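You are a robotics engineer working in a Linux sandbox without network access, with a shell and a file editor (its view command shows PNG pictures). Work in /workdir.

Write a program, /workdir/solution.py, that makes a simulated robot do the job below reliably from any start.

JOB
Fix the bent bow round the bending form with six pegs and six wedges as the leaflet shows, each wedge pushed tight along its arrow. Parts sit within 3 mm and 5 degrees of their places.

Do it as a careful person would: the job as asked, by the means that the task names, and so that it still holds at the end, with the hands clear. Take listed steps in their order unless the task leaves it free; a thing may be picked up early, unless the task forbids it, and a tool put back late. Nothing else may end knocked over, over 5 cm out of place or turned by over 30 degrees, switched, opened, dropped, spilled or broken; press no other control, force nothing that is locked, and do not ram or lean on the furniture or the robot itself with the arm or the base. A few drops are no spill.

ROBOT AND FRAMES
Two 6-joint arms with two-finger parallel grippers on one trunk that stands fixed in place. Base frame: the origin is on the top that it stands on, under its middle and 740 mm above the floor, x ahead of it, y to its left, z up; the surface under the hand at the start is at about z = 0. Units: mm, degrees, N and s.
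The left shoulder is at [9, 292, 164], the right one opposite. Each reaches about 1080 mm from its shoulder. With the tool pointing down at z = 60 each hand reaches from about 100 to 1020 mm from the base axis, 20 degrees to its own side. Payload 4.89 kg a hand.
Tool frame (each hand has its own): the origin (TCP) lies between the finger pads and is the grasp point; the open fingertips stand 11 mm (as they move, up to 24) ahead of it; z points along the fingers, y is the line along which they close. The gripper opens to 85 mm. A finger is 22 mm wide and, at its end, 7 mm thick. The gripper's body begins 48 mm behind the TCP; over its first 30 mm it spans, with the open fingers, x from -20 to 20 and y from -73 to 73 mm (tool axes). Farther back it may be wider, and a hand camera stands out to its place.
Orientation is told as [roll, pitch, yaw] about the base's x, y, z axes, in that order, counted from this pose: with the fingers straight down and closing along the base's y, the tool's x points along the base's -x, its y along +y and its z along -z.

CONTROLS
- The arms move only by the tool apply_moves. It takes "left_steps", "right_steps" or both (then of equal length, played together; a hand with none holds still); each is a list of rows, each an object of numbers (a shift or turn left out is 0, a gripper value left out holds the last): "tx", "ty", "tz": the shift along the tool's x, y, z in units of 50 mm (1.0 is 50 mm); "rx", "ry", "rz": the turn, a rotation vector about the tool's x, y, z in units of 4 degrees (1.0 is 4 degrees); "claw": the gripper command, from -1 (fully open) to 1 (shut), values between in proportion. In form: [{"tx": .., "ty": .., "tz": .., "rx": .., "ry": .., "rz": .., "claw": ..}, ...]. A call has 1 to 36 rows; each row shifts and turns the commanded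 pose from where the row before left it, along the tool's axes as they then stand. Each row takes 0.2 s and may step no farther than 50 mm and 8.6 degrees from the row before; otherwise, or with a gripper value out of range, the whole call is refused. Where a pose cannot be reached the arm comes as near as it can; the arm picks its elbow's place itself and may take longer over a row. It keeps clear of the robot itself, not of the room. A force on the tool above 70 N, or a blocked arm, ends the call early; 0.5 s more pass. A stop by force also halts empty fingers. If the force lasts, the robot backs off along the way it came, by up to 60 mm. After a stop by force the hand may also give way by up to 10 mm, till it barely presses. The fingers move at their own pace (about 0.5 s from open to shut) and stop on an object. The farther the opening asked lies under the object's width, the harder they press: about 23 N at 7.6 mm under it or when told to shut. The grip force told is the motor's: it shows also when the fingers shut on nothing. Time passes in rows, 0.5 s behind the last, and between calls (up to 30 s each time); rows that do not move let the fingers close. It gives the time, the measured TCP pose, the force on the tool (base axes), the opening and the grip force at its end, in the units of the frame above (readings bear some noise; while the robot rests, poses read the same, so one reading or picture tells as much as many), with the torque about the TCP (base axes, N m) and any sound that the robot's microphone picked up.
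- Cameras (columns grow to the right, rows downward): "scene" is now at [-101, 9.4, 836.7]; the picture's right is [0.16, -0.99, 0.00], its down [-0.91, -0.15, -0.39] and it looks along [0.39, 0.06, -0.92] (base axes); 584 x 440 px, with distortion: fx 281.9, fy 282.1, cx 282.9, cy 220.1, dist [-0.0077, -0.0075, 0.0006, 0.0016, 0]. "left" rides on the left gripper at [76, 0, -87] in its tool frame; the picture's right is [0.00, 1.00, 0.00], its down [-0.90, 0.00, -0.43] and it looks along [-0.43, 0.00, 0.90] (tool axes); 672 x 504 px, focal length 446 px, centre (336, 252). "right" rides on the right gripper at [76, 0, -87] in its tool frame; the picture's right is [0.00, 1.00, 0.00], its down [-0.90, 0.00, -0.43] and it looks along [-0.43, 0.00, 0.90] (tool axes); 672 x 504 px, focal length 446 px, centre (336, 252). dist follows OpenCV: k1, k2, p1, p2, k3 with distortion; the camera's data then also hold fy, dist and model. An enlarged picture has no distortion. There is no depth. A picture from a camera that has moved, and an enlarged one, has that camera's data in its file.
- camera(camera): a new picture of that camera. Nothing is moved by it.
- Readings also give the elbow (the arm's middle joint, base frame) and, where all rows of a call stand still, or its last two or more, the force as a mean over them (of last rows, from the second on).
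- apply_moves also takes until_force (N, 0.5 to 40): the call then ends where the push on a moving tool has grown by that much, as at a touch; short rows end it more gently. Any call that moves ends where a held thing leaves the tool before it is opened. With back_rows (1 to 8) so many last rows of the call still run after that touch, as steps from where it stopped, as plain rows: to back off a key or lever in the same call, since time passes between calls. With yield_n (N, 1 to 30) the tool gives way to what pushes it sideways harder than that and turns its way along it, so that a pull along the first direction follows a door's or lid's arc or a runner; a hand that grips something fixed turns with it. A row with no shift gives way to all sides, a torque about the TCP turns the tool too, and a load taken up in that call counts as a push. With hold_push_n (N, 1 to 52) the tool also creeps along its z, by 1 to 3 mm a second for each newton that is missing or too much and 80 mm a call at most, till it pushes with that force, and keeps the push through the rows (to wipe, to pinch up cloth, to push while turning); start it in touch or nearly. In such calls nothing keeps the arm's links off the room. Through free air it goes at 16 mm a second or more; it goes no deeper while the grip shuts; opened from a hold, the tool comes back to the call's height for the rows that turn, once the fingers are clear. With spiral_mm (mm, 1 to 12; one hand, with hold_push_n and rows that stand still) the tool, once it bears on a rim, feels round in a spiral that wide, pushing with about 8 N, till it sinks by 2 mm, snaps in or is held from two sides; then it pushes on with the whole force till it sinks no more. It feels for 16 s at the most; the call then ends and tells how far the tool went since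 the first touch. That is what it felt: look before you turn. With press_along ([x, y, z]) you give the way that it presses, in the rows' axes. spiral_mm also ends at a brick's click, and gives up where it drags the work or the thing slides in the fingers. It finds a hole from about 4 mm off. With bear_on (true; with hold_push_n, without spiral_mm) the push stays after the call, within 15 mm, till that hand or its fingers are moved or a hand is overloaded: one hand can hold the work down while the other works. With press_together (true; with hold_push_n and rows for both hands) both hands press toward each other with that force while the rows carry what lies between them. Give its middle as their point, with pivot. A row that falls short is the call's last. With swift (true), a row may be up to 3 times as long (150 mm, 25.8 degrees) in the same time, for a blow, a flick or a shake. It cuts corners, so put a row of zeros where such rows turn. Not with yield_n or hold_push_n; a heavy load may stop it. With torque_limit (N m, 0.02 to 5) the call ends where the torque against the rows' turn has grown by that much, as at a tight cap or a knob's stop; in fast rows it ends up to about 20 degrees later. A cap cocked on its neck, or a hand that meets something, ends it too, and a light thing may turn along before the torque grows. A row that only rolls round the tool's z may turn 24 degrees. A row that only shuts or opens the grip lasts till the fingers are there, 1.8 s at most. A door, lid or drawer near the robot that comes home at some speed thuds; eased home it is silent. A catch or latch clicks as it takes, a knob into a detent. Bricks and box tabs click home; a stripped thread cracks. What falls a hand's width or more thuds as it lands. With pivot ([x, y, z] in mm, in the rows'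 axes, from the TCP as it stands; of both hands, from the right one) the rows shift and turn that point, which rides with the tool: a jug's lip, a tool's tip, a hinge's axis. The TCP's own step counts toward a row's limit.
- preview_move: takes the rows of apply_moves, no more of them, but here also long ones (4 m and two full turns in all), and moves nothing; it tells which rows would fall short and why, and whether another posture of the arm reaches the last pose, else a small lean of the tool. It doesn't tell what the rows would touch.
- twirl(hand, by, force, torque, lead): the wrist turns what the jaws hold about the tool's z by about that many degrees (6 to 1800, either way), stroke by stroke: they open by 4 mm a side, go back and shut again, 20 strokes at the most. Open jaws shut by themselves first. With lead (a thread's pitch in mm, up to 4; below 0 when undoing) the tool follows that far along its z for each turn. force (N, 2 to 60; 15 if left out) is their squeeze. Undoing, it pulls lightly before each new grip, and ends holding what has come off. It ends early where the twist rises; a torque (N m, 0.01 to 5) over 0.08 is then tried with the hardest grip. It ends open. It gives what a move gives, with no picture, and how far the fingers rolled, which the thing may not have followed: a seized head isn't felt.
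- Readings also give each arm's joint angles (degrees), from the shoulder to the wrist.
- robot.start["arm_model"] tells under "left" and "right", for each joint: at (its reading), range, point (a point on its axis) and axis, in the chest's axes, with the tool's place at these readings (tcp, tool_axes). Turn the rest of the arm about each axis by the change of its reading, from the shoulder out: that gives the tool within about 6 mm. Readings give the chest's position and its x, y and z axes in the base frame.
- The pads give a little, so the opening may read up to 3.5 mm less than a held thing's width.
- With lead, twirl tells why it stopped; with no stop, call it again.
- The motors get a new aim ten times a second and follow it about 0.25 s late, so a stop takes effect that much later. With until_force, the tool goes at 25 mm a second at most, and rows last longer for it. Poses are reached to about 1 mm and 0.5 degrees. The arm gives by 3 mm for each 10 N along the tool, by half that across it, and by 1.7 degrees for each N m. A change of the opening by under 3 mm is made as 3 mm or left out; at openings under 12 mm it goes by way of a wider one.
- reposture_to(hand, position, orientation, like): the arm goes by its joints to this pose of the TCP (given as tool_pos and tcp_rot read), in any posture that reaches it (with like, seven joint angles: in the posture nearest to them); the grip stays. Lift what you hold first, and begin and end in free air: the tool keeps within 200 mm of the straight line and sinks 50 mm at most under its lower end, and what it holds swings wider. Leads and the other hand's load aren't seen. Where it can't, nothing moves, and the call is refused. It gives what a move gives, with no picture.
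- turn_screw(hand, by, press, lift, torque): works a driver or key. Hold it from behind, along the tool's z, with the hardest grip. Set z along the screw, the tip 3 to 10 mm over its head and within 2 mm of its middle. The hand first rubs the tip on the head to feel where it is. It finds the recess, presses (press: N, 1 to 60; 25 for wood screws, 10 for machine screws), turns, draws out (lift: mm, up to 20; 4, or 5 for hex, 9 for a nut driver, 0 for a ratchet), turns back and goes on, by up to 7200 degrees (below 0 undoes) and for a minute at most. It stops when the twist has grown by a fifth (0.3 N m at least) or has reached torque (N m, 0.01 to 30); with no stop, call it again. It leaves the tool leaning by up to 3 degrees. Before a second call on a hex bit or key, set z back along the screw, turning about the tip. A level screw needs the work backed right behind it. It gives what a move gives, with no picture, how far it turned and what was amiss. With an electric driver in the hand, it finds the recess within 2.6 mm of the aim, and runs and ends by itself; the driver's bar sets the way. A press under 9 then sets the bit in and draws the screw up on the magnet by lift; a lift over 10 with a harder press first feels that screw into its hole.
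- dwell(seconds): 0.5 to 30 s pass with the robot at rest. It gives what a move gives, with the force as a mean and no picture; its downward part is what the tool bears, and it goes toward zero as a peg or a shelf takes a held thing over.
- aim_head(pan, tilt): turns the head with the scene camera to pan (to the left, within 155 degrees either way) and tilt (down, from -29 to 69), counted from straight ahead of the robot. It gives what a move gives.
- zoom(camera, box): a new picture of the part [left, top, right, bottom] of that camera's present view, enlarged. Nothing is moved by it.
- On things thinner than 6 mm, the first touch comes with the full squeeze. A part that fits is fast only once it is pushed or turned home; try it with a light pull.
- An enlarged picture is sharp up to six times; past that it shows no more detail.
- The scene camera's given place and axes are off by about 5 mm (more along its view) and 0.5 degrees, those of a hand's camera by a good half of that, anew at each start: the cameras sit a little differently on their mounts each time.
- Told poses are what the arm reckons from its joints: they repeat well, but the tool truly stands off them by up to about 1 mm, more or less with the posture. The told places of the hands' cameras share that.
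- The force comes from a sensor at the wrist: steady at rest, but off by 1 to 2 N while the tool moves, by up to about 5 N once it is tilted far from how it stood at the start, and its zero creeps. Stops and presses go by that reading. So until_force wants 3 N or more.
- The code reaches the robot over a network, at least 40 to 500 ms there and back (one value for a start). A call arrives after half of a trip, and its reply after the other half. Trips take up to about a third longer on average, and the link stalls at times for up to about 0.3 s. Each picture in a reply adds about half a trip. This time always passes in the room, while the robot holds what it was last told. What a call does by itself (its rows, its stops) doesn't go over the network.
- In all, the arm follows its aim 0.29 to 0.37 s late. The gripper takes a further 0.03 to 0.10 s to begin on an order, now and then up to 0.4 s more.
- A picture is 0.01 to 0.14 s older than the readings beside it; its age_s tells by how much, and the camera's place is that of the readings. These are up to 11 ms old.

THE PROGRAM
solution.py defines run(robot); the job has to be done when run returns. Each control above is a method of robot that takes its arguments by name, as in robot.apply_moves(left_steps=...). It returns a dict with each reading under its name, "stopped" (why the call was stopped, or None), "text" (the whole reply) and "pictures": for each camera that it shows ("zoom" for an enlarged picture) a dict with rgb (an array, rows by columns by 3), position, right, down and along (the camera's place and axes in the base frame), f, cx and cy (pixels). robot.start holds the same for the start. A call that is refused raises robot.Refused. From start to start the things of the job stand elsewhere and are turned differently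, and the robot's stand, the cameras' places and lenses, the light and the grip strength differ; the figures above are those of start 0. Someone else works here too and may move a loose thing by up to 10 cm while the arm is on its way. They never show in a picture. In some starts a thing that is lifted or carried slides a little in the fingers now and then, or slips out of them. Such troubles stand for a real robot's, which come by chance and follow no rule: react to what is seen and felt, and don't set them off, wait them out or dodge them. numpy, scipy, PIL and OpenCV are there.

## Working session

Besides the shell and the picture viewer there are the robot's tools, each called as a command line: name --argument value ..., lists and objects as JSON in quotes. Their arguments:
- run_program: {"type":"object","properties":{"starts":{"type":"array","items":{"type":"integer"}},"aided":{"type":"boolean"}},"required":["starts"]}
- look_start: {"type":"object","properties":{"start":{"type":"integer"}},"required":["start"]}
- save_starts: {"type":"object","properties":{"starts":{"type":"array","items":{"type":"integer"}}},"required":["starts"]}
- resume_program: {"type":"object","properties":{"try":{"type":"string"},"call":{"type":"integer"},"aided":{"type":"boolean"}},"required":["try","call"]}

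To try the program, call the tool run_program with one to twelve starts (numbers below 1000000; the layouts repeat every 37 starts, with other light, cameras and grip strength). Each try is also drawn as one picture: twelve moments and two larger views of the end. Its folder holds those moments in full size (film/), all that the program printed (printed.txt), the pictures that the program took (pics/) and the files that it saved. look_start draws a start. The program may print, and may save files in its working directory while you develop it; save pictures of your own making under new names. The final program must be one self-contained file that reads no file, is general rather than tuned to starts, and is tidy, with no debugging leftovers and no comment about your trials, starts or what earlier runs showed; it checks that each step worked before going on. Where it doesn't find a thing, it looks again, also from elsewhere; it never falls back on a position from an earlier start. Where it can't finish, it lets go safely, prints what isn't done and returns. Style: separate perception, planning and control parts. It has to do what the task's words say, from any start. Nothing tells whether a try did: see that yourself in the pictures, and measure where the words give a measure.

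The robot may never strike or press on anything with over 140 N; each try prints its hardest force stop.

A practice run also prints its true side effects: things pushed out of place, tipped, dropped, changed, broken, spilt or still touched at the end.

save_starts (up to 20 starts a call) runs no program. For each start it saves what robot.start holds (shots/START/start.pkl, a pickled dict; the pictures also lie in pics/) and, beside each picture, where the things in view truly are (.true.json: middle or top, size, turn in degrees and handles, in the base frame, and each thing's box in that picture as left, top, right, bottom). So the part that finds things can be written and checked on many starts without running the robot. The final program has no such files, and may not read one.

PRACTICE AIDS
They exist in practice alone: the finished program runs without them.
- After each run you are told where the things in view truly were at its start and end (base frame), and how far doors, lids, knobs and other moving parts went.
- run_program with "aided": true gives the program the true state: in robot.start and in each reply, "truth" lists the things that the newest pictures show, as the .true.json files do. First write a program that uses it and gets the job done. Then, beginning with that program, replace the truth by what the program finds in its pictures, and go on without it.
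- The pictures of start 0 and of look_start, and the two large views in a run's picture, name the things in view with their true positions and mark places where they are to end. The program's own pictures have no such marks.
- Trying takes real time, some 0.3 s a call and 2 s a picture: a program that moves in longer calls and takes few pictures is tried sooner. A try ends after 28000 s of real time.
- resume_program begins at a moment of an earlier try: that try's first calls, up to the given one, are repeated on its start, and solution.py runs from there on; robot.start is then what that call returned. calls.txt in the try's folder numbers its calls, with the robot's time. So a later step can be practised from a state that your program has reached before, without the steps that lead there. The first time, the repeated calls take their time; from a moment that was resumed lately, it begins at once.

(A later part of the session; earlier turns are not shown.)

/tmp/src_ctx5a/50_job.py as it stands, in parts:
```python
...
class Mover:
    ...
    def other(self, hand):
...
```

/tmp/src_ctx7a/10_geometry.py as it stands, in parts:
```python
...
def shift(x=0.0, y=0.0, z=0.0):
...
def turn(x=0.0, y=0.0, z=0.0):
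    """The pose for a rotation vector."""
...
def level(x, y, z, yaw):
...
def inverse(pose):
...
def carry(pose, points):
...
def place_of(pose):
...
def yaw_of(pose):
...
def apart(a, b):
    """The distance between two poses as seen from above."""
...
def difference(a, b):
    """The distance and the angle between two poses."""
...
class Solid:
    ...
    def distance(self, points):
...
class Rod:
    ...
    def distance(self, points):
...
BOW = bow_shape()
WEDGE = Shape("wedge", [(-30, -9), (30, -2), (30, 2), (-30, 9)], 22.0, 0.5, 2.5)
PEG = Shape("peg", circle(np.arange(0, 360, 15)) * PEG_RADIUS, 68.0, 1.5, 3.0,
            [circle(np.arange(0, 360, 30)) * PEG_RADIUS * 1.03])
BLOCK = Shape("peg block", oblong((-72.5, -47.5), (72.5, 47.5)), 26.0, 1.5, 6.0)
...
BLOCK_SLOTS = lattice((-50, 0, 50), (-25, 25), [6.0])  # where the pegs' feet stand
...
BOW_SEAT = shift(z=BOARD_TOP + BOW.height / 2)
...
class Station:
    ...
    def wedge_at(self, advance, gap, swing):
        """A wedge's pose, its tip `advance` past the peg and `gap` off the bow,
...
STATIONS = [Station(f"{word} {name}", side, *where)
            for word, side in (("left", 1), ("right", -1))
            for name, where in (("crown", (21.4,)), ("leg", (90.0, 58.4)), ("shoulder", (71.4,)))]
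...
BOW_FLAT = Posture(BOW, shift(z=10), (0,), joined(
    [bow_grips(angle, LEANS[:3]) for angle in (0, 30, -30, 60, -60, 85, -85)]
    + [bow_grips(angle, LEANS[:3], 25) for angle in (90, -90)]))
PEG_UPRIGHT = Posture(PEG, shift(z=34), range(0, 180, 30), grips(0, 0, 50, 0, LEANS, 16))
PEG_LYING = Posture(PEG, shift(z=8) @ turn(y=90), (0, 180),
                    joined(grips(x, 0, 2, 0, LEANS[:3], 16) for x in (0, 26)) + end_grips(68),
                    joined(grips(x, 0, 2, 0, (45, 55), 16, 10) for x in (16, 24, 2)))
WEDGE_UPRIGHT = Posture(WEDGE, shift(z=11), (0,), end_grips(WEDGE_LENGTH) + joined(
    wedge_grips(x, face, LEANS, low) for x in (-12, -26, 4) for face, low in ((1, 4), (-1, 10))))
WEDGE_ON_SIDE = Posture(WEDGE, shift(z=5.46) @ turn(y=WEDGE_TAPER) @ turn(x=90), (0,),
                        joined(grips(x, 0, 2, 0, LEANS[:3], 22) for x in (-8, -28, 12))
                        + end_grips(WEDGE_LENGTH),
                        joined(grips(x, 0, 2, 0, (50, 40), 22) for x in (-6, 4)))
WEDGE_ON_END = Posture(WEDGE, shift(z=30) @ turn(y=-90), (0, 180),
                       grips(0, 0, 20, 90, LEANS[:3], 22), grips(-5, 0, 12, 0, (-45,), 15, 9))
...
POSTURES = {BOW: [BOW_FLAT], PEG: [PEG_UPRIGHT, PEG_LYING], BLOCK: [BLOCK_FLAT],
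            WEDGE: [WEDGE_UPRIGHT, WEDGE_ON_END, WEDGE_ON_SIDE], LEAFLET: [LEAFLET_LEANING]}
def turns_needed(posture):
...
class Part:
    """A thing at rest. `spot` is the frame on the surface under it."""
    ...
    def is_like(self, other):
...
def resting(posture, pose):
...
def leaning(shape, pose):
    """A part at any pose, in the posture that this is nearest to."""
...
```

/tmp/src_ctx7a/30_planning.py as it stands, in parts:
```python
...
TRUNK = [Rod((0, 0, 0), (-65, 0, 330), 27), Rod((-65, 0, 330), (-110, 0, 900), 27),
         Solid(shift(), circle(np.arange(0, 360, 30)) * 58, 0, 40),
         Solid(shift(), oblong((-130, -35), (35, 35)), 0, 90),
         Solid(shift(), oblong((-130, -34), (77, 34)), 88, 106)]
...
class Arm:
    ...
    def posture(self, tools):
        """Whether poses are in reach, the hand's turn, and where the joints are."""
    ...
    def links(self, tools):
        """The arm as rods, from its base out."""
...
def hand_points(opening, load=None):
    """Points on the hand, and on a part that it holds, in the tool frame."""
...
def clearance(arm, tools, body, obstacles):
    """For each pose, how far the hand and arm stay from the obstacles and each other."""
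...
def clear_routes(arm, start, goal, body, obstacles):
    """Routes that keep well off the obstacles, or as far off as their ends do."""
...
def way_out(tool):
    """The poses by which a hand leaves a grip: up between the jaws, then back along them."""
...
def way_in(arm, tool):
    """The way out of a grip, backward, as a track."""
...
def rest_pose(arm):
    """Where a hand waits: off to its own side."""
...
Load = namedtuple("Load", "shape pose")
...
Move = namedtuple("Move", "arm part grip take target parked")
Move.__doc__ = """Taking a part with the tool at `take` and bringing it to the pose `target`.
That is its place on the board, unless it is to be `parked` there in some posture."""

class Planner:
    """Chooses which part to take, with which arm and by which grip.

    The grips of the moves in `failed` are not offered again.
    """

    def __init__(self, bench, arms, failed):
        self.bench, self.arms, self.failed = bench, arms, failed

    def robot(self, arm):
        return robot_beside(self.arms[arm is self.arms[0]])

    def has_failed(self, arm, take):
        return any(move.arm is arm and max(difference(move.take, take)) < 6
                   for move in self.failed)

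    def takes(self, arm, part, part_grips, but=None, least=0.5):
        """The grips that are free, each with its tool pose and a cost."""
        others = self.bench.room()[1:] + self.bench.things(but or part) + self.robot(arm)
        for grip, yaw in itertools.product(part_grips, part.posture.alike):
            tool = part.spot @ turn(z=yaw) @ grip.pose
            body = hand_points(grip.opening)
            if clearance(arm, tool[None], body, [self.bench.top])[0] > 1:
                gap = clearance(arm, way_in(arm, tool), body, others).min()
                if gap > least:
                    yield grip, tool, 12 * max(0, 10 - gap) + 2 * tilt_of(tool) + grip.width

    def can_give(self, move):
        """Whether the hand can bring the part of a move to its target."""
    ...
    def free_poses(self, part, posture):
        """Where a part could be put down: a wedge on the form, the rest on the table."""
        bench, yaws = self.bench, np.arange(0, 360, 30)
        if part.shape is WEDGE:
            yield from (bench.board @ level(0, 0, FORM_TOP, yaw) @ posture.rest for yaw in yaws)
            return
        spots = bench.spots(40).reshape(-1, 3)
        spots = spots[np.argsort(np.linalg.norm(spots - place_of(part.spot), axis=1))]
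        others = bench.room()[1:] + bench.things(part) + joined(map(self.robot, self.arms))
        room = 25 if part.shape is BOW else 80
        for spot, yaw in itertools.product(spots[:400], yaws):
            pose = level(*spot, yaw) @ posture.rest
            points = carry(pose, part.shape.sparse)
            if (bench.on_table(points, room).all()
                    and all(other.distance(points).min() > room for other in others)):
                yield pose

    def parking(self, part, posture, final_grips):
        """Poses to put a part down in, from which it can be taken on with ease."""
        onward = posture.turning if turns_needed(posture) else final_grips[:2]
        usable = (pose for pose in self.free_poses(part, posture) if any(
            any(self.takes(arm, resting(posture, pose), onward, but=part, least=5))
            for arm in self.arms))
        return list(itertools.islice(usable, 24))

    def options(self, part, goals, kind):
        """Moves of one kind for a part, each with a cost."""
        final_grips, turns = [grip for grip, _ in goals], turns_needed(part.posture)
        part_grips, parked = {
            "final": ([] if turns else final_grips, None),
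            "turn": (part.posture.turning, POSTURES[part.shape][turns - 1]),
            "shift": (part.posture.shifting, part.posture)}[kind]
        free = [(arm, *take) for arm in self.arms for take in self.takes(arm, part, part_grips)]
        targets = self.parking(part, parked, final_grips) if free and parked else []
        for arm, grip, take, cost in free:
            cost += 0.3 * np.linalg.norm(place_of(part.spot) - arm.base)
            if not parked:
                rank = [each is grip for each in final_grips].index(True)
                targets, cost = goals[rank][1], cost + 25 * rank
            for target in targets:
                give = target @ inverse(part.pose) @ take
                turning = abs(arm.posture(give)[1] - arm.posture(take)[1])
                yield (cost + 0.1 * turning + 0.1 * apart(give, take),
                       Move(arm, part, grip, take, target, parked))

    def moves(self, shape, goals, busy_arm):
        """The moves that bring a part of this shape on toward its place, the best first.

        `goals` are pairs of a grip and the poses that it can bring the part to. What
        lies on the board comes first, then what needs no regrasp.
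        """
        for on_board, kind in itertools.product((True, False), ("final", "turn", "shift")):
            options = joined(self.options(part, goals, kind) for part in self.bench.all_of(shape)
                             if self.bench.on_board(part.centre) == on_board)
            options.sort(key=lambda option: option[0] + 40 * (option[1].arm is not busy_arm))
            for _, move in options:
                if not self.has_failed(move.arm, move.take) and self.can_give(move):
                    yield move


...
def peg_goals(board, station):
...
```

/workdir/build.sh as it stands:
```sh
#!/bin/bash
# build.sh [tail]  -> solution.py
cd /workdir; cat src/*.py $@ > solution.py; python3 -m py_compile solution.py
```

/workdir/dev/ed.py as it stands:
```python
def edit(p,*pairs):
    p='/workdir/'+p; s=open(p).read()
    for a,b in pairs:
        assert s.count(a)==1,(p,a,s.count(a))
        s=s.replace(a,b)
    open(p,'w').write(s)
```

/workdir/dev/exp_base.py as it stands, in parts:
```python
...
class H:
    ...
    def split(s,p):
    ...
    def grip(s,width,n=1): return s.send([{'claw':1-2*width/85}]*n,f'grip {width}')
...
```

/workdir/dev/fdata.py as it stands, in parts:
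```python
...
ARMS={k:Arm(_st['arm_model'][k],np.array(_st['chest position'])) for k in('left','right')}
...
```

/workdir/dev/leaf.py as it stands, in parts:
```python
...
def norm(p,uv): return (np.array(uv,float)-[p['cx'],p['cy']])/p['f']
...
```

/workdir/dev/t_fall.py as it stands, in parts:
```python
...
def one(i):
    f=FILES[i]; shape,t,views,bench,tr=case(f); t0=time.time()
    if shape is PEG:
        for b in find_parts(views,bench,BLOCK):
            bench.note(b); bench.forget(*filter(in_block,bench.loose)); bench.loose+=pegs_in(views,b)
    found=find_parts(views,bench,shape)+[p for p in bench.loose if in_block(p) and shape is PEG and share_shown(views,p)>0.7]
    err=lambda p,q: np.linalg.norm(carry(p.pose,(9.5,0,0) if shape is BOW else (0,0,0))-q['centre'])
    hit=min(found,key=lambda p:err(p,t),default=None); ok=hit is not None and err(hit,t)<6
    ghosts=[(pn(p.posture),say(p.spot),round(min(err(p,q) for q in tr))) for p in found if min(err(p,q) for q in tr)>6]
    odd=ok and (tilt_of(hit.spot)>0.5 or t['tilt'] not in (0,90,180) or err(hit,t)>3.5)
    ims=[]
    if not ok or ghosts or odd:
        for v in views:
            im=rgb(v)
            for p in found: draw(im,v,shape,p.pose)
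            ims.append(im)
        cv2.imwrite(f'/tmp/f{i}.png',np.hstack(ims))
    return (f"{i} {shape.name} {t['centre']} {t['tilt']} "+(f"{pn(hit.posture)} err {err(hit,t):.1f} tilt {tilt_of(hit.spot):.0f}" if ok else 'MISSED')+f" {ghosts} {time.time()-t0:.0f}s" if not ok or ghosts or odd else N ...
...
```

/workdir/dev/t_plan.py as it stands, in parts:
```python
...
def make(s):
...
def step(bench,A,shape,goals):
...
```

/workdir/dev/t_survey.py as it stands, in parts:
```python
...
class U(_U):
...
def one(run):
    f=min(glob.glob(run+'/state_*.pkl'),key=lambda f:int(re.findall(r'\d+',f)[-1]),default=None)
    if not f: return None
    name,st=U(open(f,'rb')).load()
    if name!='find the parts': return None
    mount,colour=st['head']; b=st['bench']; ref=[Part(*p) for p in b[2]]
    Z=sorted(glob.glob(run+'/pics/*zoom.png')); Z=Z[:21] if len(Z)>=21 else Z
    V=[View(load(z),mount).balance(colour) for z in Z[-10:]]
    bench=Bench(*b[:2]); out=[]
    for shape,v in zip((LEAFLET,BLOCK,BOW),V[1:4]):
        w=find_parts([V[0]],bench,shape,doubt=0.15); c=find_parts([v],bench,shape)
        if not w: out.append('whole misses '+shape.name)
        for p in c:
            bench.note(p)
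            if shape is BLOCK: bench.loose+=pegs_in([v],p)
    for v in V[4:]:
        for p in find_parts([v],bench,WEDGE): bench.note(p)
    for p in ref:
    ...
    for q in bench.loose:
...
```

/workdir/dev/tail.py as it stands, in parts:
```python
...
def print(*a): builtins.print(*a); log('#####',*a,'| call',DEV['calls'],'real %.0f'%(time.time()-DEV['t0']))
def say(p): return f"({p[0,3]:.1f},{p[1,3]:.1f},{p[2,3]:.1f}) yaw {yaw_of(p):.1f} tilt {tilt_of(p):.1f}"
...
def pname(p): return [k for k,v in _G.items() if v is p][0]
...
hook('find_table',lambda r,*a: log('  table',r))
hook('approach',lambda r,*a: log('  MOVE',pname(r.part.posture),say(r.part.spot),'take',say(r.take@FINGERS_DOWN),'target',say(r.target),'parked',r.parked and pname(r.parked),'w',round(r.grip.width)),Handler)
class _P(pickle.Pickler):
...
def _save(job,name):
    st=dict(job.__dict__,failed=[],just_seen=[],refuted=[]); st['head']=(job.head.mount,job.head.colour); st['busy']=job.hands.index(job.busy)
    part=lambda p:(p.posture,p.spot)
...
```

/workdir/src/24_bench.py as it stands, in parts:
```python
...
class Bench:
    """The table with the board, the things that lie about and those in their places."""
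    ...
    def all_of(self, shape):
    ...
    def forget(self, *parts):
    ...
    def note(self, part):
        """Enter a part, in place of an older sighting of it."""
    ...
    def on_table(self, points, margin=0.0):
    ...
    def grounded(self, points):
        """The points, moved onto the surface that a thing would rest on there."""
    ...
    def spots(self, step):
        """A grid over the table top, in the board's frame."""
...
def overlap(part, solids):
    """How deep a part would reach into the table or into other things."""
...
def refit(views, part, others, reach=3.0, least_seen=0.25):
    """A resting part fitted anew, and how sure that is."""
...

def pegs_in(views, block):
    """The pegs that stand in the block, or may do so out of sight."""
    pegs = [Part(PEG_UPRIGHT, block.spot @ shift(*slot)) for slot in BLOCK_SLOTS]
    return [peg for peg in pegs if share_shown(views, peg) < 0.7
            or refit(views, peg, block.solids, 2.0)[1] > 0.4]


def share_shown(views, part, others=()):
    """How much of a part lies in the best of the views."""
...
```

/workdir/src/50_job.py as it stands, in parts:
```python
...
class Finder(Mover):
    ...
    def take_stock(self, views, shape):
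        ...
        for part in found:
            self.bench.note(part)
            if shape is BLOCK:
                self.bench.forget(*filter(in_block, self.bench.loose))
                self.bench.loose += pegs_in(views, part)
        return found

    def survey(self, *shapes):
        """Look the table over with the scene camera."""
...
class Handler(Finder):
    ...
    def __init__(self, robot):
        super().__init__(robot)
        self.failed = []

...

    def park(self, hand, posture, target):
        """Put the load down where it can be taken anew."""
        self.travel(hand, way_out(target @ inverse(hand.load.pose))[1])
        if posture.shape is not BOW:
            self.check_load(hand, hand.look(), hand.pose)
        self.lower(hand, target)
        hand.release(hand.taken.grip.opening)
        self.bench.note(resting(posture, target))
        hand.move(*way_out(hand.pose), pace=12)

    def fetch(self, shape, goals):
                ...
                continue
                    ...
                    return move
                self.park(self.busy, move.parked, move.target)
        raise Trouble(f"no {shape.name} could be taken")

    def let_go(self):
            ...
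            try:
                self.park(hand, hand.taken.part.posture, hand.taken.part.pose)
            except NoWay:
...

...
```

```bash
cd /workdir && grep -n "#####\|DROP\|MOVE\|TRUTH\|find peg \[(\|refit" runs/028_start12/log.txt | sed 's/ tilt 0.0//g; s/PEG_//g' | cut -c1-230 | sed -n '12,95p'
```

```text
101:   refit peg (425.9,-201.5,6.0) yaw 68.8 0.91 [([426.0, -202.0, 40.0], -111.0, 0)]
133:##### done: find the parts | call 65
143:  TRUTH [([335.0, 451.0, 10.0], 155.0, 0)]
145:  MOVE BOW_FLAT (339.1,460.3,0.0) yaw -115.1 take (320.3,354.8,27.0) yaw 169.9 target (380.8,45.6,40.0) yaw -0.2 parked None w 14
147:   refit bow (338.9,460.2,0.0) yaw -114.6 0.91 [([335.0, 451.0, 10.0], 155.0, 0)]
169:##### done: lay the bow | call 97
173:  MOVE UPRIGHT (389.4,-294.7,6.0) yaw 68.8 take (389.4,-294.7,80.0) yaw -51.2 target (475.6,93.8,39.0) yaw 59.8 parked None w 16
175:   refit peg (390.4,-294.5,6.0) yaw 68.8 0.83 [([390.0, -295.0, 40.0], -111.0, 0)]
189:##### done: set the left crown peg | call 116
191:  MOVE UPRIGHT (436.0,-312.8,6.0) yaw 68.8 take (436.0,-312.8,80.0) yaw -81.2 target (293.8,178.7,39.0) yaw 59.8 parked None w 16
193:   refit peg (436.8,-312.8,6.0) yaw 68.8 0.77 [([437.0, -313.0, 40.0], -111.0, 0)]
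200:DROP peg (231.5,15.1,112.1) yaw 59.6 tilt 0.2
201:##### set the left leg peg: the peg was let fall | call 126 real 159
223:  TRUTH [([-24.0, -97.0, 8.0], 0.0, 90)]
245:  TRUTH [([-24.0, -97.0, 8.0], 0.0, 90)]
247:  MOVE UPRIGHT (407.5,-248.1,6.0) yaw 68.8 take (407.5,-248.1,80.0) yaw -51.2 target (293.8,178.7,39.0) yaw 59.8 parked None w 16
249:   refit peg (408.3,-248.1,6.0) yaw 68.8 0.79 [([408.0, -248.0, 40.0], -111.0, 0)]
263:##### done: set the left leg peg | call 160
265:  MOVE UPRIGHT (425.6,-201.5,6.0) yaw 68.8 take (425.6,-201.5,80.0) yaw -51.2 target (394.5,171.5,39.0) yaw 59.8 parked None w 16
267:   refit peg (426.4,-201.3,6.0) yaw 68.8 0.83 [([426.0, -202.0, 40.0], -111.0, 0)]
273:DROP peg (426.6,-200.5,125.3) yaw 68.8 tilt 0.1
274:##### set the left shoulder peg: the peg was let fall | call 168 real 210
283:   refit peg (435.6,-312.3,6.0) yaw 68.5 0.03 []
284:   refit peg (388.2,-293.2,6.0) yaw 68.5 0.01 []
285:   refit peg (454.5,-265.9,6.0) yaw 68.5 0.82 [([455.0, -266.0, 40.0], -111.0, 0)]
286:   refit peg (407.5,-247.3,6.0) yaw 68.5 0.12 []
287:   refit peg (473.0,-219.0,6.0) yaw 68.5 0.73 [([473.0, -220.0, 40.0], -111.0, 0)]
288:   refit peg (423.8,-201.6,6.0) yaw 68.5 0.12 []
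301:  find peg [('LYING', '(424.4,-226.3,26.0) yaw 93.0', [([425.0, -227.0, 34.0], -176.0, 90)])]
302:  TRUTH [([425.0, -227.0, 34.0], -176.0, 90), ([-24.0, -97.0, 8.0], 0.0, 90)]
324:  TRUTH [([425.0, -227.0, 34.0], -176.0, 90), ([-24.0, -97.0, 8.0], 0.0, 90)]
326:  MOVE UPRIGHT (454.4,-265.8,6.0) yaw 68.5 take (454.4,-265.8,80.0) yaw -111.5 target (394.5,171.5,39.0) yaw 59.8 parked None w 16
328:   refit peg (455.0,-266.2,6.0) yaw 68.5 0.83 [([455.0, -266.0, 40.0], -111.0, 0)]
343:##### done: set the left shoulder peg | call 203
345:  MOVE UPRIGHT (472.7,-219.3,6.0) yaw 68.5 take (472.7,-219.3,80.0) yaw -111.5 target (475.3,-3.2,39.0) yaw 59.8 parked None w 16
347:   refit peg (473.0,-219.7,6.0) yaw 68.5 0.81 [([473.0, -220.0, 40.0], -111.0, 0)]
354:DROP peg (475.0,-3.9,112.7) yaw 60.0 tilt 0.4
355:##### set the right crown peg: the peg was let fall | call 213 real 275
365:   refit peg (472.0,-219.3,6.0) yaw 68.2 0.02 []
366:   refit peg (427.2,-200.0,6.0) yaw 68.2 0.22 []
379:  find peg [('LYING', '(456.2,-68.0,30.0) yaw 55.1', [([456.0, -69.0, 38.0], -35.0, 90)])]
380:  TRUTH [([425.0, -227.0, 34.0], -177.0, 90), ([456.0, -69.0, 38.0], -35.0, 90), ([-24.0, -97.0, 8.0], 0.0, 90)]
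401:  find peg [('LYING', '(455.9,-68.7,30.0) yaw 55.2', [([456.0, -69.0, 38.0], -35.0, 90)])]
402:  TRUTH [([425.0, -227.0, 34.0], -177.0, 90), ([456.0, -69.0, 38.0], -35.0, 90), ([-24.0, -97.0, 8.0], 0.0, 90)]
404:  MOVE LYING (455.9,-68.7,30.0) yaw 55.2 take (462.5,-73.3,51.0) yaw 145.2 target (580.4,-405.0,8.0) yaw 60.0 tilt 90.0 parked LYING w 68
406:   refit peg (456.7,-68.5,30.0) yaw 55.0 0.65 [([456.0, -69.0, 38.0], -35.0, 90)]
419:  MOVE UPRIGHT (388.2,-293.5,6.0) yaw 68.2 take (388.2,-293.5,80.0) yaw -81.8 target (475.3,-3.2,39.0) yaw 59.8 parked None w 16
421:   refit peg (389.8,-290.8,6.0) yaw 68.2 0.07 []
430:   refit peg (435.8,-312.2,6.0) yaw 68.3 0.02 []
431:   refit peg (389.6,-293.2,6.0) yaw 68.3 0.03 []
432:   refit peg (454.6,-266.2,6.0) yaw 68.3 0.04 []
433:   refit peg (408.1,-247.3,6.0) yaw 68.3 0.13 []
434:   refit peg (473.5,-219.2,6.0) yaw 68.3 0.02 []
435:   refit peg (426.7,-200.4,6.0) yaw 68.3 0.07 []
448:  find peg [('LYING', '(425.1,-226.2,26.0) yaw 93.1', [([425.0, -227.0, 34.0], -177.0, 90)]), ('LYING', '(582.8,-407.1,0.0) yaw 60.5', [([583.0, -406.0, 8.0], 151.0, 90)])]
449:  TRUTH [([425.0, -227.0, 34.0], -177.0, 90), ([583.0, -406.0, 8.0], 151.0, 90), ([-24.0, -97.0, 8.0], 0.0, 90)]
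451:  MOVE LYING (425.1,-226.2,26.0) yaw 93.1 take (423.1,-190.9,52.7) yaw 93.1 tilt 45.0 target (141.1,-163.7,34.0) yaw 180.0 parked UPRIGHT w 16
453:   refit peg (424.7,-226.7,26.0) yaw 92.7 0.69 [([425.0, -227.0, 34.0], -177.0, 90)]
466:  MOVE UPRIGHT (141.1,-163.7,0.0) yaw 180.0 take (141.1,-163.7,74.0) yaw 30.0 target (475.3,-3.2,39.0) yaw 179.8 parked None w 16
468:   refit peg (141.5,-162.5,0.0) yaw -180.0 0.69 [([141.0, -164.0, 34.0], -149.0, 180)]
483:##### done: set the right crown peg | call 286
485:  MOVE LYING (582.8,-407.1,0.0) yaw 60.5 take (595.6,-384.4,26.0) yaw -119.5 target (580.4,-405.0,8.0) yaw 60.0 tilt 90.0 parked LYING w 16
487:   refit peg (583.2,-406.2,0.0) yaw 60.0 0.76 [([583.0, -406.0, 8.0], 151.0, 90)]
494:DROP peg (582.9,-406.0,92.7) yaw -30.2 tilt 90.0
495:##### set the right leg peg: the peg was let fall | call 294 real 437
505:   refit peg (437.1,-311.6,6.0) yaw 68.3 0.02 []
506:   refit peg (456.2,-264.6,6.0) yaw 68.3 0.02 []
507:   refit peg (409.1,-246.4,6.0) yaw 68.3 0.02 []
508:   refit peg (474.5,-219.2,6.0) yaw 68.3 0.06 []
509:   refit peg (428.5,-199.2,6.0) yaw 68.3 0.05 []
521:  find peg [('LYING', '(592.0,-388.0,0.0) yaw 59.3', [([592.0, -388.0, 8.0], 150.0, 90)])]
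522:  TRUTH [([476.0, -3.0, 39.0], -150.0, 180), ([592.0, -388.0, 8.0], 150.0, 90), ([-24.0, -97.0, 8.0], 0.0, 90)]
544:  TRUTH [([476.0, -3.0, 39.0], -150.0, 180), ([592.0, -388.0, 8.0], 150.0, 90), ([-24.0, -97.0, 8.0], 0.0, 90)]
546:  MOVE UPRIGHT (390.8,-292.8,6.0) yaw 68.3 take (390.8,-292.8,80.0) yaw -111.7 target (293.0,-87.1,39.0) yaw 59.8 parked None w 16
548:   refit peg (392.0,-290.7,6.0) yaw 68.3 0.12 []
557:   refit peg (436.7,-312.5,6.0) yaw 68.3 0.02 []
558:   refit peg (389.5,-292.5,6.0) yaw 68.3 0.03 []
559:   refit peg (455.0,-266.2,6.0) yaw 68.3 0.04 []
560:   refit peg (408.2,-247.6,6.0) yaw 68.3 0.03 []
561:   refit peg (473.7,-219.7,6.0) yaw 68.3 0.02 []
562:   refit peg (427.0,-201.3,6.0) yaw 68.3 0.03 []
575:  find peg [('LYING', '(591.6,-389.0,0.0) yaw 59.4', [([592.0, -388.0, 8.0], 150.0, 90)])]
576:  TRUTH [([476.0, -3.0, 39.0], -150.0, 180), ([592.0, -388.0, 8.0], 150.0, 90), ([-24.0, -97.0, 8.0], 0.0, 90)]
578:  MOVE LYING (591.6,-389.0,0.0) yaw 59.4 take (578.3,-411.4,26.0) yaw 59.4 target (580.4,-405.0,8.0) yaw 60.0 tilt 90.0 parked LYING w 16
```

```bash
cd /workdir && grep -n "#####\|MOVE" runs/028_start12/log.txt | sed 's/ tilt 0.0//g; s/PEG_//g' | cut -c1-170 | sed -n '28,40p'; python3 dev/mont.py /tmp/m.png 2 0 1 runs/028_start12/film/$(ls runs/028_start12/film | tail -1) $(ls runs/028_start12/pics/*zoom.png | sed -n 2p); ls runs/028_start12/film
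```

```text
638:  MOVE LYING (580.4,-405.0,0.0) yaw 60.0 take (580.4,-405.0,26.0) yaw -120.0 target (580.4,-405.0,8.0) yaw 60.0 tilt 90.0 parked LYING w 16
653:  MOVE LYING (580.4,-405.0,0.0) yaw 60.0 take (580.4,-405.0,26.0) yaw -120.0 target (580.4,-405.0,8.0) yaw 60.0 tilt 90.0 parked LYING w 16
668:  MOVE LYING (580.4,-405.0,0.0) yaw 60.0 take (580.4,-405.0,26.0) yaw -120.0 target (580.4,-405.0,8.0) yaw 60.0 tilt 90.0 parked LYING w 16
683:  MOVE LYING (580.4,-405.0,0.0) yaw 60.0 take (580.4,-405.0,26.0) yaw -120.0 target (580.4,-405.0,8.0) yaw 60.0 tilt 90.0 parked LYING w 16
699:  MOVE LYING (580.4,-405.0,0.0) yaw 60.0 take (580.4,-405.0,26.0) yaw -120.0 target (580.4,-405.0,8.0) yaw 60.0 tilt 90.0 parked LYING w 16
714:  MOVE LYING (580.4,-405.0,0.0) yaw 60.0 take (580.4,-405.0,26.0) yaw -120.0 target (580.4,-405.0,8.0) yaw 60.0 tilt 90.0 parked LYING w 16
729:  MOVE LYING (580.4,-405.0,0.0) yaw 60.0 take (580.4,-405.0,26.0) yaw -120.0 target (580.4,-405.0,8.0) yaw 60.0 tilt 90.0 parked LYING w 16
745:  MOVE LYING (580.4,-405.0,0.0) yaw 60.0 take (580.4,-405.0,26.0) yaw -120.0 target (580.4,-405.0,8.0) yaw 60.0 tilt 90.0 parked LYING w 16
760:  MOVE LYING (580.4,-405.0,0.0) yaw 60.0 take (580.4,-405.0,26.0) yaw -120.0 target (580.4,-405.0,8.0) yaw 60.0 tilt 90.0 parked LYING w 16
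774:##### set the right leg peg: no peg could be taken | call 496 real 769
777:  MOVE LYING (580.4,-405.0,0.0) yaw 60.0 take (580.4,-405.0,26.0) yaw -120.0 target (580.4,-405.0,8.0) yaw 60.0 tilt 90.0 parked LYING w 16
792:  MOVE LYING (580.4,-405.0,0.0) yaw 60.0 take (580.4,-405.0,26.0) yaw -120.0 target (580.4,-405.0,8.0) yaw 60.0 tilt 90.0 parked LYING w 16
807:  MOVE LYING (580.4,-405.0,0.0) yaw 60.0 take (580.4,-405.0,26.0) yaw -120.0 target (580.4,-405.0,8.0) yaw 60.0 tilt 90.0 parked LYING w 16
00_0s.png
01_59s.png
02_117s.png
03_197s.png
04_312s.png
05_505s.png
06_792s.png
07_992s.png
08_1232s.png
09_1524s.png
10_1880s.png
11_2276s.png
```

View /tmp/m.png

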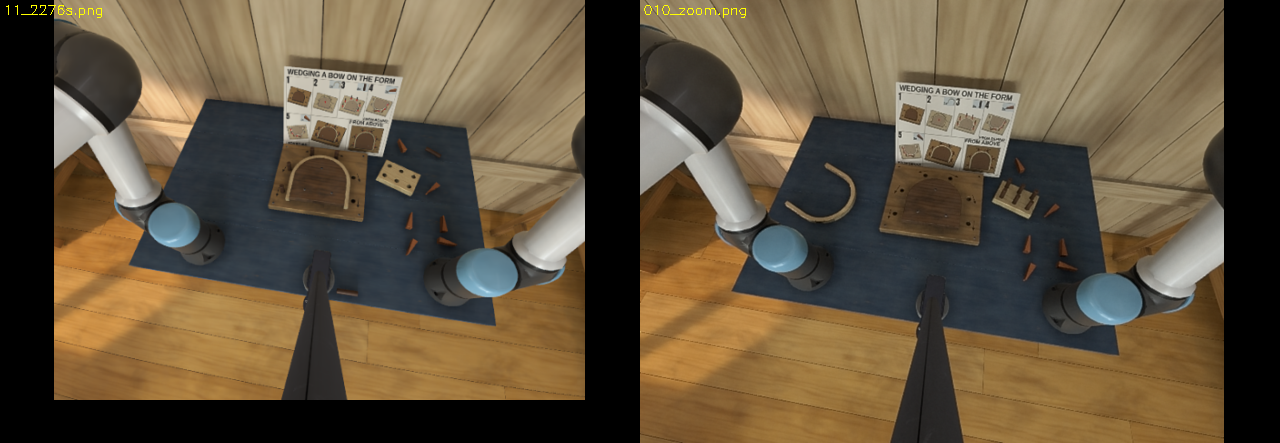

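```bash
cd /workdir && ./build.sh && cat > dev/pstate.py <<'EOF'
from t_survey import *
import time
def pn(p): return [k for k,v in vars(viz).items() if v is p][0]
def bench_of(path):
    name,st=U(open(path,'rb')).load(); b=st['bench']
    bench=Bench(*b[:2]); bench.loose=[Part(*p) for p in b[2]]; bench.fitted={k:Part(*p) for k,p in b[3].items()}
    return bench
AR=[ARMS['left'],ARMS['right']]
EOF
cat > /tmp/tp.py <<'EOF'
import sys; sys.path.insert(0,'/workdir/dev')
from pstate import *
bench=bench_of('runs/028_start12/state_286.pkl'); P=Planner(bench,AR,[]); goals=peg_goals(bench.board,STATIONS[4])
part=bench.all_of(PEG)[0]; print(say(part.spot))
opts=list(P.options(part,goals,'turn')); print(len(opts), {tuple(place_of(m.target).round()) for _,m in opts},{(m.arm.side,say(m.take)) for _,m in opts})
for _,move in opts[:24]:
    load = Load(move.part.shape, inverse(move.take) @ move.part.pose)
    way = way_in(move.arm, move.target @ inverse(load.pose)); robot=P.robot(move.arm)
    things, room = bench.things(move.part), bench.room() + robot
    empty, laden = hand_points(move.grip.opening), hand_points(move.grip.width, load)
    print(round(yaw_of(move.target)),clearance(move.arm, way_in(move.arm, move.take), laden, robot).min().round(),clearance(move.arm, way, empty, room+things).min().round(),clearance(move.arm, way[:1], laden, room + things)[0].round(),any(clear_routes(move.arm, way_out(move.take)[-1], way[0], laden,room + things)))
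EOF
python3 /tmp/tp.py
```

```text
(582.8,-407.1,0.0) yaw 60.5 tilt 0.0
216 {(np.float64(620.0), np.float64(-405.0), np.float64(34.0)), (np.float64(580.0), np.float64(-405.0), np.float64(34.0))} {(np.float64(-1.0), '(576.3,-418.6,26.7) yaw 60.5 tilt 45.0'), (np.float64(-1.0), '(569.4,-430.8,26.7) yaw -119.5 tilt 45.0'), (np.float64(-1.0), '(565.4,-437.8,26.7) yaw -119.5 tilt 45.0'), (np.float64(-1.0), '(575.4,-420.2,24.8) yaw 60.5 tilt 55.0'), (np.float64(-1.0), '(564.5,-439.3,24.8) yaw 60.5 tilt 55.0'), (np.float64(-1.0), '(568.5,-432.4,24.8) yaw 60.5 tilt 55.0'), (np.float64(-1.0), '(576.3,-418.6,26.7) yaw -119.5 tilt 45.0'), (np.float64(-1.0), '(569.4,-430.8,26.7) yaw 60.5 tilt 45.0'), (np.float64(-1.0), '(565.4,-437.8,26.7) yaw 60.5 tilt 45.0')}
0 189.0 -289.0 -289.0 True
30 189.0 -253.0 -253.0 True
60 189.0 -219.0 -219.0 True
90 189.0 -219.0 -219.0 True
120 189.0 -219.0 -219.0 True
150 189.0 -inf -inf False
180 189.0 -inf -inf False
-150 189.0 -inf -inf False
-120 189.0 -219.0 -219.0 True
-90 189.0 -219.0 -219.0 True
-60 189.0 -253.0 -253.0 True
-30 189.0 -287.0 -287.0 True
0 189.0 -290.0 -290.0 True
30 189.0 -259.0 -259.0 True
60 189.0 -219.0 -219.0 True
90 189.0 -219.0 -219.0 True
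120 189.0 -inf -inf False
150 189.0 -inf -inf False
180 189.0 -inf -inf False
-150 189.0 -inf -inf False
-120 189.0 -inf -inf False
-90 189.0 -219.0 -219.0 True
-60 189.0 -254.0 -254.0 True
-30 189.0 -287.0 -287.0 True
```

```bash
cd /workdir && python3 - <<'EOF'
import sys; sys.path.insert(0,'/workdir/dev')
from ed import edit
edit('src/30_planning.py',
('''    The grips of the moves in `failed` are not offered again.
    """

    def __init__(self, bench, arms, failed):
        self.bench, self.arms, self.failed = bench, arms, failed
''','''    The grips and parking places of the moves in `spent` are not offered again.
    """

    def __init__(self, bench, arms, spent):
        self.bench, self.arms, self.spent = bench, arms, spent
'''),
('''    def has_failed(self, arm, take):
        return any(move.arm is arm and max(difference(move.take, take)) < 6
                   for move in self.failed)
''','''    def is_spent(self, move):
        return any(old.arm is move.arm and max(difference(old.take, move.take)) < 6
                   or old.parked and max(difference(old.target, move.target)) < 6
                   for old in self.spent)
'''),
('''        room = 25 if part.shape is BOW else 80
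        for spot, yaw in itertools.product(spots[:400], yaws):
            pose = level(*spot, yaw) @ posture.rest
            points = carry(pose, part.shape.sparse)
            if (bench.on_table(points, room).all()
                    and all(other.distance(points).min() > room for other in others)):
                yield pose
''','''        room, used = 25 if part.shape is BOW else 80, []
        for spot in spots[:400]:
            if all(np.linalg.norm(spot - other) > 100 for other in used):
                for pose in (level(*spot, yaw) @ posture.rest for yaw in yaws):
                    points = carry(pose, part.shape.sparse)
                    if (bench.on_table(points, room).all()
                            and all(other.distance(points).min() > room for other in others)):
                        used.append(spot)
                        yield pose
'''),
('''        return list(itertools.islice(usable, 24))
''','''        return [pose @ turn(x=flip) for pose in itertools.islice(usable, 36) for flip in (0, 180)]
'''),
('''                turning = abs(arm.posture(give)[1] - arm.posture(take)[1])
                yield (cost + 0.1 * turning + 0.1 * apart(give, take),
                       Move(arm, part, grip, take, target, parked))
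''','''                if give[2, 2] < -0.4 and max(difference(target, part.pose)) > 10:
                    turning = abs(arm.posture(give)[1] - arm.posture(take)[1])
                    yield (cost + 0.1 * turning + 0.1 * apart(give, take),
                           Move(arm, part, grip, take, target, bool(parked)))
'''),
("if not self.has_failed(move.arm, move.take) and self.can_give(move):","if not self.is_spent(move) and self.can_give(move):"),
("unless it is to be `parked` there in some posture.","unless it is only `parked` there."))
s=open('src/50_job.py').read().replace('self.failed','self.spent'); open('src/50_job.py','w').write(s)
edit('src/50_job.py',
('''        self.spent = []
''','''        self.spent = []  # the moves that have been tried in the present step
'''),
("def park(self, hand, posture, target):","def park(self, hand, target):"),
('''        if posture.shape is not BOW:
''','''        shape = hand.load.shape
        if shape is not BOW:
'''),
("self.bench.note(resting(posture, target))","self.bench.note(leaning(shape, target))"),
('''                self.park(self.busy, move.parked, move.target)
''','''                self.park(self.busy, move.target)
                self.spent.append(move)
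'''),
("self.park(hand, hand.taken.part.posture, hand.taken.part.pose)","self.park(hand, hand.taken.part.pose)"),
('''            self.bench.note(part)
            if shape is BLOCK:
                self.bench.forget(*filter(in_block, self.bench.loose))
                self.bench.loose += pegs_in(views, part)
''','''            if shape is BLOCK:
                pegs = pegs_in(views, self.bench, part)
                self.bench.forget(*filter(in_block, self.bench.loose))
                self.bench.loose += pegs
            self.bench.note(part)
'''))
edit('src/24_bench.py',
('''def pegs_in(views, block):
    """The pegs that stand in the block, or may do so out of sight."""
    pegs = [Part(PEG_UPRIGHT, block.spot @ shift(*slot)) for slot in BLOCK_SLOTS]
    return [peg for peg in pegs if share_shown(views, peg) < 0.7
            or refit(views, peg, block.solids, 2.0)[1] > 0.4]
''','''def pegs_in(views, bench, block):
    """The pegs that stand in a block just seen, or that may do so out of sight."""
    unmoved = any(block.is_like(old) for old in bench.all_of(BLOCK))

    def is_there(peg):
        if share_shown(views, peg) > 0.7:
            return refit(views, peg, block.solids, 2.0)[1] > 0.4
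        return not unmoved or any(peg.is_like(old) for old in bench.all_of(PEG))

    slots = (Part(PEG_UPRIGHT, block.spot @ shift(*slot)) for slot in BLOCK_SLOTS)
    return list(filter(is_there, slots))
'''))
edit('dev/tail.py',("failed=[],","spent=[],"),("r.parked and pname(r.parked)","r.parked"))
edit('dev/t_fall.py',("bench.note(b); bench.forget(*filter(in_block,bench.loose)); bench.loose+=pegs_in(views,b)","pg=pegs_in(views,bench,b); bench.note(b); bench.forget(*filter(in_block,bench.loose)); bench.loose+=pg"))
edit('dev/t_survey.py',("            bench.note(p)\n            if shape is BLOCK: bench.loose+=pegs_in([v],p)","            if shape is BLOCK: bench.loose+=pegs_in([v],bench,p)\n            bench.note(p)"))
EOF
./build.sh; cat dev/t_plan.py
```

```text
from viz import *
from layouts import truth
import pickle,time,sys
def make(s):
    T=truth(s); st=pickle.load(open(f'shots/{s}/start.pkl','rb')); v=View(st['pictures']['scene'],np.eye(4)); v.balance(table_colour([v]))
    b=find_board(v,(350,0),250,np.arange(-20,21,2)); bench=Bench(b,(np.array([-405,-600]),np.array([395,600])))
    A=[Arm(st['arm_model'][k],np.array(st['chest position'])) for k in('left','right')]
    for t in T:
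        c=t['centre']
        if 'bow' in t['name']: h=t['yaw']+90; bench.note(Part(BOW_FLAT,level(*(np.array(c)-9.5*circle(np.array(h)))[:2],0,h)))
        if 'wedge' in t['name']: bench.note(Part(WEDGE_UPRIGHT,level(c[0],c[1],0,t['yaw'])))
        if 'walnut' in t['name']: bench.note(Part(PEG_UPRIGHT,level(c[0],c[1],6,0)))
        if 'block' in t['name']: bench.note(Part(BLOCK_FLAT,level(c[0],c[1],0,t['yaw'])))
        if 'leaflet' in t['name']: bench.note(Part(LEAFLET_LEANING,level(c[0]-18,c[1],0,t['yaw']+90)))
    return bench,A,v
def step(bench,A,shape,goals):
    out=''; P=Planner(bench,A,[])
    for k in range(5):
        m=None
        for c in P.moves(shape,goals,A[1]):
            if any(clear_routes(c.arm,rest_pose(c.arm),way_out(c.take)[-1],hand_points(c.grip.opening),bench.room()+bench.things()+P.robot(c.arm))): m=c; break
            P.failed.append(c); out+='x'
        if m is None: return out+'NONE'+str([(p.spot[:2,3].round(),round(yaw_of(p.spot))) for p in bench.all_of(shape)]),None
        out+=('L' if m.arm.side>0 else 'R')+('' if not m.parked else f'r{tilt_of(m.take):.0f}'+'e'*int(m.grip.width>50))
        bench.forget(m.part)
        if not m.parked: return out,m
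        out+='>'; bench.note(resting(m.parked,m.target))
    return out+'LOOP',None
if __name__=='__main__':
  for s in map(int,sys.argv[1:]) if sys.argv[1:] else range(37):
    t=time.time(); bench,A,v=make(s); line=f'{s} '
    line+=step(bench,A,BOW,bow_goals(bench.board))[0]+' |'; bench.fitted['bow']=resting(BOW_FLAT,bench.board@BOW_SEAT)
    for i,st in enumerate(STATIONS):
        if i in(0,3): o,m=step(bench,A,PEG,peg_goals(bench.board,st)); line+=' '+o
        bench.fitted[st,PEG]=resting(PEG_UPRIGHT,bench.board@st.peg)
    bench.forget(*bench.all_of(PEG)); line+=' |'
    for st in STATIONS[:len(bench.all_of(WEDGE))]:
        o,m=step(bench,A,WEDGE,wedge_goals(bench.board,st)); line+=' '+o
        if m is None: break
        bench.fitted[st,WEDGE]=resting(WEDGE_UPRIGHT,bench.board@st.wedge_at(*st.drawn))
    print(line,round(time.time()-t),flush=True)
```

```bash
cd /workdir && python3 - <<'EOF'
import sys; sys.path.insert(0,'/workdir/dev')
from ed import edit
edit('dev/t_plan.py',("P.failed.append(c)","P.spent.append(c)"),("bench.note(resting(m.parked,m.target))","bench.note(leaning(shape,m.target)); P.spent.append(m)"))
EOF
cat > dev/t_rand.py <<'EOF'
from t_plan import *
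import multiprocessing
def pn(p): return [k for k,v in vars(__import__('viz')).items() if v is p][0]
def build(seed):
    rng=np.random.default_rng(seed); bench,A,v=make(int(rng.integers(37)))
    bench.forget(*bench.all_of(BOW),*bench.all_of(PEG)); bench.fitted['bow']=resting(BOW_FLAT,bench.board@BOW_SEAT)
    shape=(PEG,WEDGE)[seed%2]; k=int(rng.integers(6))
    for st in STATIONS[:k if shape is PEG else 6]: bench.fitted[st,PEG]=resting(PEG_UPRIGHT,bench.board@st.peg)
    if shape is WEDGE:
        bench.forget(*bench.all_of(WEDGE))
        for st in STATIONS[:k]: bench.fitted[st,WEDGE]=resting(WEDGE_UPRIGHT,bench.board@st.wedge_at(*st.drawn))
    posture=PEG_LYING if shape is PEG else [WEDGE_UPRIGHT,WEDGE_ON_SIDE,WEDGE_ON_SIDE,WEDGE_ON_END][rng.integers(4)]
    while True:
        p=carry(bench.board,(rng.uniform(-123,161),rng.uniform(-170,170),0)) if rng.random()<0.5 else np.array([rng.uniform(-40,650),rng.uniform(-520,300),0])
        g=bench.grounded(p); part=Part(posture,level(*g,rng.uniform(0,360)))
        obst=bench.things()+bench.room()[1:]+TRUNK+[a.links(rest_pose(a))[0] for a in A]
        if bench.on_table(p,15) and overlap(part,obst)<0.3 and (bench.grounded(carry(part.spot,[(15,0,0),(-15,0,0)]))[:,2]==g[2]).all():
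            if g[2]!=54 or rng.random()<0.2: break
    bench.note(part)
    goals=(peg_goals if shape is PEG else wedge_goals)(bench.board,STATIONS[k])
    return bench,A,part,goals,k
def one(seed):
    t=time.time(); bench,A,part,goals,k=build(seed); o,m=step(bench,A,part.shape,goals)
    return f"{seed} {pn(part.posture)} k{k} {part.spot[:3,3].round()} rel {carry(inverse(bench.board),part.centre)[:2].round()} {yaw_of(part.spot):.0f} {o.split('[')[0]} {time.time()-t:.0f}s", m is None,time.time()-t
if __name__=='__main__':
    cv2.setNumThreads(1); seeds=range(int(sys.argv[1])) if len(sys.argv)==2 else list(map(int,sys.argv[1:])); bad=0
    with multiprocessing.Pool(2) as P:
        for l,f,t in P.imap(one,seeds):
            bad+=f
            if f or t>25 or len(sys.argv)>2: print(l,flush=True)
    print('bad',bad,'of',len(seeds))
EOF
export OMP_NUM_THREADS=1 OPENBLAS_NUM_THREADS=1; time python3 dev/t_rand.py 120
```

```text
0 PEG_LYING k3 [-38. 183.   0.] rel [-388.  130.] 12 xxxxxxxRr45>L 38s
7 WEDGE_ON_SIDE k3 [ 115. -274.    0.] rel [-110. -373.] -46 NONE 2s
21 WEDGE_ON_SIDE k4 [258. 214.  30.] rel [-91. 156.] -117 NONE 2s
29 WEDGE_ON_SIDE k0 [386. 286.   0.] rel [141. 195.] -50 NONE 2s
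33 WEDGE_ON_SIDE k2 [135. -37.   0.] rel [-199.  -86.] 129 NONE 3s
38 PEG_LYING k2 [ 399. -361.    0.] rel [ 106. -462.] 48 Rr0>xxxxxxRr45>L 64s
47 WEDGE_ON_SIDE k4 [ 259. -266.    0.] rel [ -81. -318.] -103 NONE 2s
55 WEDGE_ON_SIDE k4 [   7. -117.    0.] rel [-346. -162.] 122 NONE 2s
58 PEG_LYING k1 [ 128. -349.    0.] rel [-168. -346.] -56 NONE 1s
59 WEDGE_ON_SIDE k3 [  31. -321.    0.] rel [-316. -280.] 40 NONE 1s
64 PEG_LYING k5 [   5. -259.    0.] rel [-290. -255.] -51 xxxxxxxxxxxxLr0e>Lr45>L 352s
67 WEDGE_ON_SIDE k2 [165. -30.   0.] rel [-187.  -82.] 155 NONE 2s
77 WEDGE_ON_SIDE k4 [  50. -225.    0.] rel [-302. -269.] -47 NONE 2s
85 WEDGE_ON_END k0 [365. 183.  30.] rel [ 13. 129.] -74 NONE 0s
89 WEDGE_ON_SIDE k3 [-26. -77.   0.] rel [-376. -131.] -36 NONE 1s
99 WEDGE_ON_END k3 [249. -40.  30.] rel [-103.  -84.] 34 NONE 0s
105 WEDGE_ON_END k3 [ 382. -286.    0.] rel [  76. -383.] -160 NONE 0s
107 WEDGE_ON_END k3 [ 280. -104.   30.] rel [ -60. -156.] 39 NONE 0s
109 WEDGE_ON_SIDE k3 [189. -29.   0.] rel [-155.  -77.] 70 NONE 2s
111 WEDGE_ON_SIDE k0 [ 628. -318.    0.] rel [ 283. -240.] 71 NONE 2s
114 PEG_LYING k4 [ -33. -451.    0.] rel [-388. -377.] -73 NONE 1s
117 WEDGE_ON_SIDE k5 [209. -99.   0.] rel [-137. -190.] 109 NONE 2s
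bad 19 of 120
real	7m42.741s
user	11m40.958s
sys	0m2.256s
```

```bash
cd /workdir && cat > /tmp/tp.py <<'EOF'
import sys; sys.path.insert(0,'/workdir/dev')
from t_rand import *
for seed in map(int,sys.argv[1:]):
    bench,A,part,goals,k=build(seed); P=Planner(bench,A,[])
    print('==',seed,pn(part.posture),say(part.spot))
    for kind,gr in(('turn',part.posture.turning),('shift',part.posture.shifting)):
        opts=list(P.options(part,goals,kind)); fr=[len(list(P.takes(a,part,gr))) for a in A]
        tg=P.parking(part,POSTURES[part.shape][turns_needed(part.posture)-(kind=='turn')],[g for g,_ in goals])
        print(kind,'free',fr,'targets',len(tg),'opts',len(opts))
        for _,move in opts[:4]:
            load = Load(move.part.shape, inverse(move.take) @ move.part.pose)
            way = way_in(move.arm, move.target @ inverse(load.pose)); robot=P.robot(move.arm)
            things, room = bench.things(move.part), bench.room() + robot
            empty, laden = hand_points(move.grip.opening), hand_points(move.grip.width, load)
            print('  ',round(yaw_of(move.target)),clearance(move.arm, way_in(move.arm, move.take), laden, robot).min().round(),clearance(move.arm, way, empty, room+things).min().round(1),clearance(move.arm, way[:1], laden, room + things)[0].round(),any(clear_routes(move.arm, way_out(move.take)[-1], way[0], laden,room + things)))
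EOF
python3 /tmp/tp.py 29 47 111 105 7
```

```text
== 29 WEDGE_ON_SIDE (386.1,285.9,0.0) yaw -50.0 tilt 0.0
turn free [0, 0] targets 24 opts 0
shift free [12, 12] targets 0 opts 0
== 47 WEDGE_ON_SIDE (259.2,-265.5,0.0) yaw -102.8 tilt 0.0
turn free [0, 0] targets 24 opts 0
shift free [36, 25] targets 0 opts 0
== 111 WEDGE_ON_SIDE (628.4,-317.5,0.0) yaw 71.1 tilt 0.0
turn free [0, 0] targets 24 opts 0
shift free [0, 5] targets 0 opts 0
== 105 WEDGE_ON_END (382.4,-286.0,0.0) yaw -159.8 tilt 0.0
turn free [0, 0] targets 24 opts 0
shift free [0, 0] targets 24 opts 0
== 7 WEDGE_ON_SIDE (115.4,-273.9,0.0) yaw -45.5 tilt 0.0
turn free [0, 0] targets 24 opts 0
shift free [23, 0] targets 0 opts 0
```

```bash
cd /workdir && python3 - <<'EOF'
import sys; sys.path.insert(0,'/workdir/dev')
from ed import edit
edit('src/30_planning.py',
('''        others = self.bench.room()[1:] + self.bench.things(but or part) + self.robot(arm)
''','''        others = self.bench.room() + self.bench.things(but or part) + self.robot(arm)
        under = [other for other in others if other.top < part.spot[2, 3] + 1]
        beside = [other for other in others if other not in under]
'''),
('''            if clearance(arm, tool[None], body, [self.bench.top])[0] > 1:
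                gap = clearance(arm, way_in(arm, tool), body, others).min()
''','''            if clearance(arm, tool[None], body, [self.bench.top] + under)[0] > 1:
                gap = clearance(arm, way_in(arm, tool), body, beside).min()
'''))
edit('src/30_planning.py',("others = self.bench.room() + self.bench.things(but or part) + self.robot(arm)\n        under","others = self.bench.room()[1:] + self.bench.things(but or part) + self.robot(arm)\n        under"))
EOF
./build.sh; export OMP_NUM_THREADS=1 OPENBLAS_NUM_THREADS=1; time python3 dev/t_rand.py 7 21 29 33 47 55 58 59 67 77 85 89 99 105 107 109 111 114 117
```

```text
7 WEDGE_ON_SIDE k3 [ 115. -274.    0.] rel [-110. -373.] -46 Lr0>Lr40>Lr45>L 2s
21 WEDGE_ON_SIDE k4 [258. 214.  30.] rel [-91. 156.] -117 Lr0>Rr40>Rr45>R 2s
29 WEDGE_ON_SIDE k0 [386. 286.   0.] rel [141. 195.] -50 Lr0>Lr40>Lr45>L 2s
33 WEDGE_ON_SIDE k2 [135. -37.   0.] rel [-199.  -86.] 129 Rr0>Rr40>Rr45>R 2s
47 WEDGE_ON_SIDE k4 [ 259. -266.    0.] rel [ -81. -318.] -103 Rr0>Rr40>Rr45>R 2s
55 WEDGE_ON_SIDE k4 [   7. -117.    0.] rel [-346. -162.] 122 Rr0>Rr40>Rr45>R 2s
58 PEG_LYING k1 [ 128. -349.    0.] rel [-168. -346.] -56 NONE 1s
59 WEDGE_ON_SIDE k3 [  31. -321.    0.] rel [-316. -280.] 40 NONE 1s
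67 WEDGE_ON_SIDE k2 [165. -30.   0.] rel [-187.  -82.] 155 Rr0>Rr40>Rr45>R 2s
77 WEDGE_ON_SIDE k4 [  50. -225.    0.] rel [-302. -269.] -47 xxxxxxLr0>Rr40>Rr45>R 16s
85 WEDGE_ON_END k0 [365. 183.  30.] rel [ 13. 129.] -74 NONE 0s
89 WEDGE_ON_SIDE k3 [-26. -77.   0.] rel [-376. -131.] -36 NONE 1s
99 WEDGE_ON_END k3 [249. -40.  30.] rel [-103.  -84.] 34 NONE 0s
105 WEDGE_ON_END k3 [ 382. -286.    0.] rel [  76. -383.] -160 NONE 0s
107 WEDGE_ON_END k3 [ 280. -104.   30.] rel [ -60. -156.] 39 NONE 0s
109 WEDGE_ON_SIDE k3 [189. -29.   0.] rel [-155.  -77.] 70 Rr0e>Rr40>Rr45>R 2s
111 WEDGE_ON_SIDE k0 [ 628. -318.    0.] rel [ 283. -240.] 71 Rr0>Rr40>Rr45>R 2s
114 PEG_LYING k4 [ -33. -451.    0.] rel [-388. -377.] -73 NONE 1s
117 WEDGE_ON_SIDE k5 [209. -99.   0.] rel [-137. -190.] 109 Rr0>Lr40>Lr45>L 2s
bad 8 of 19
real	0m23.498s
user	0m40.577s
sys	0m0.320s
```

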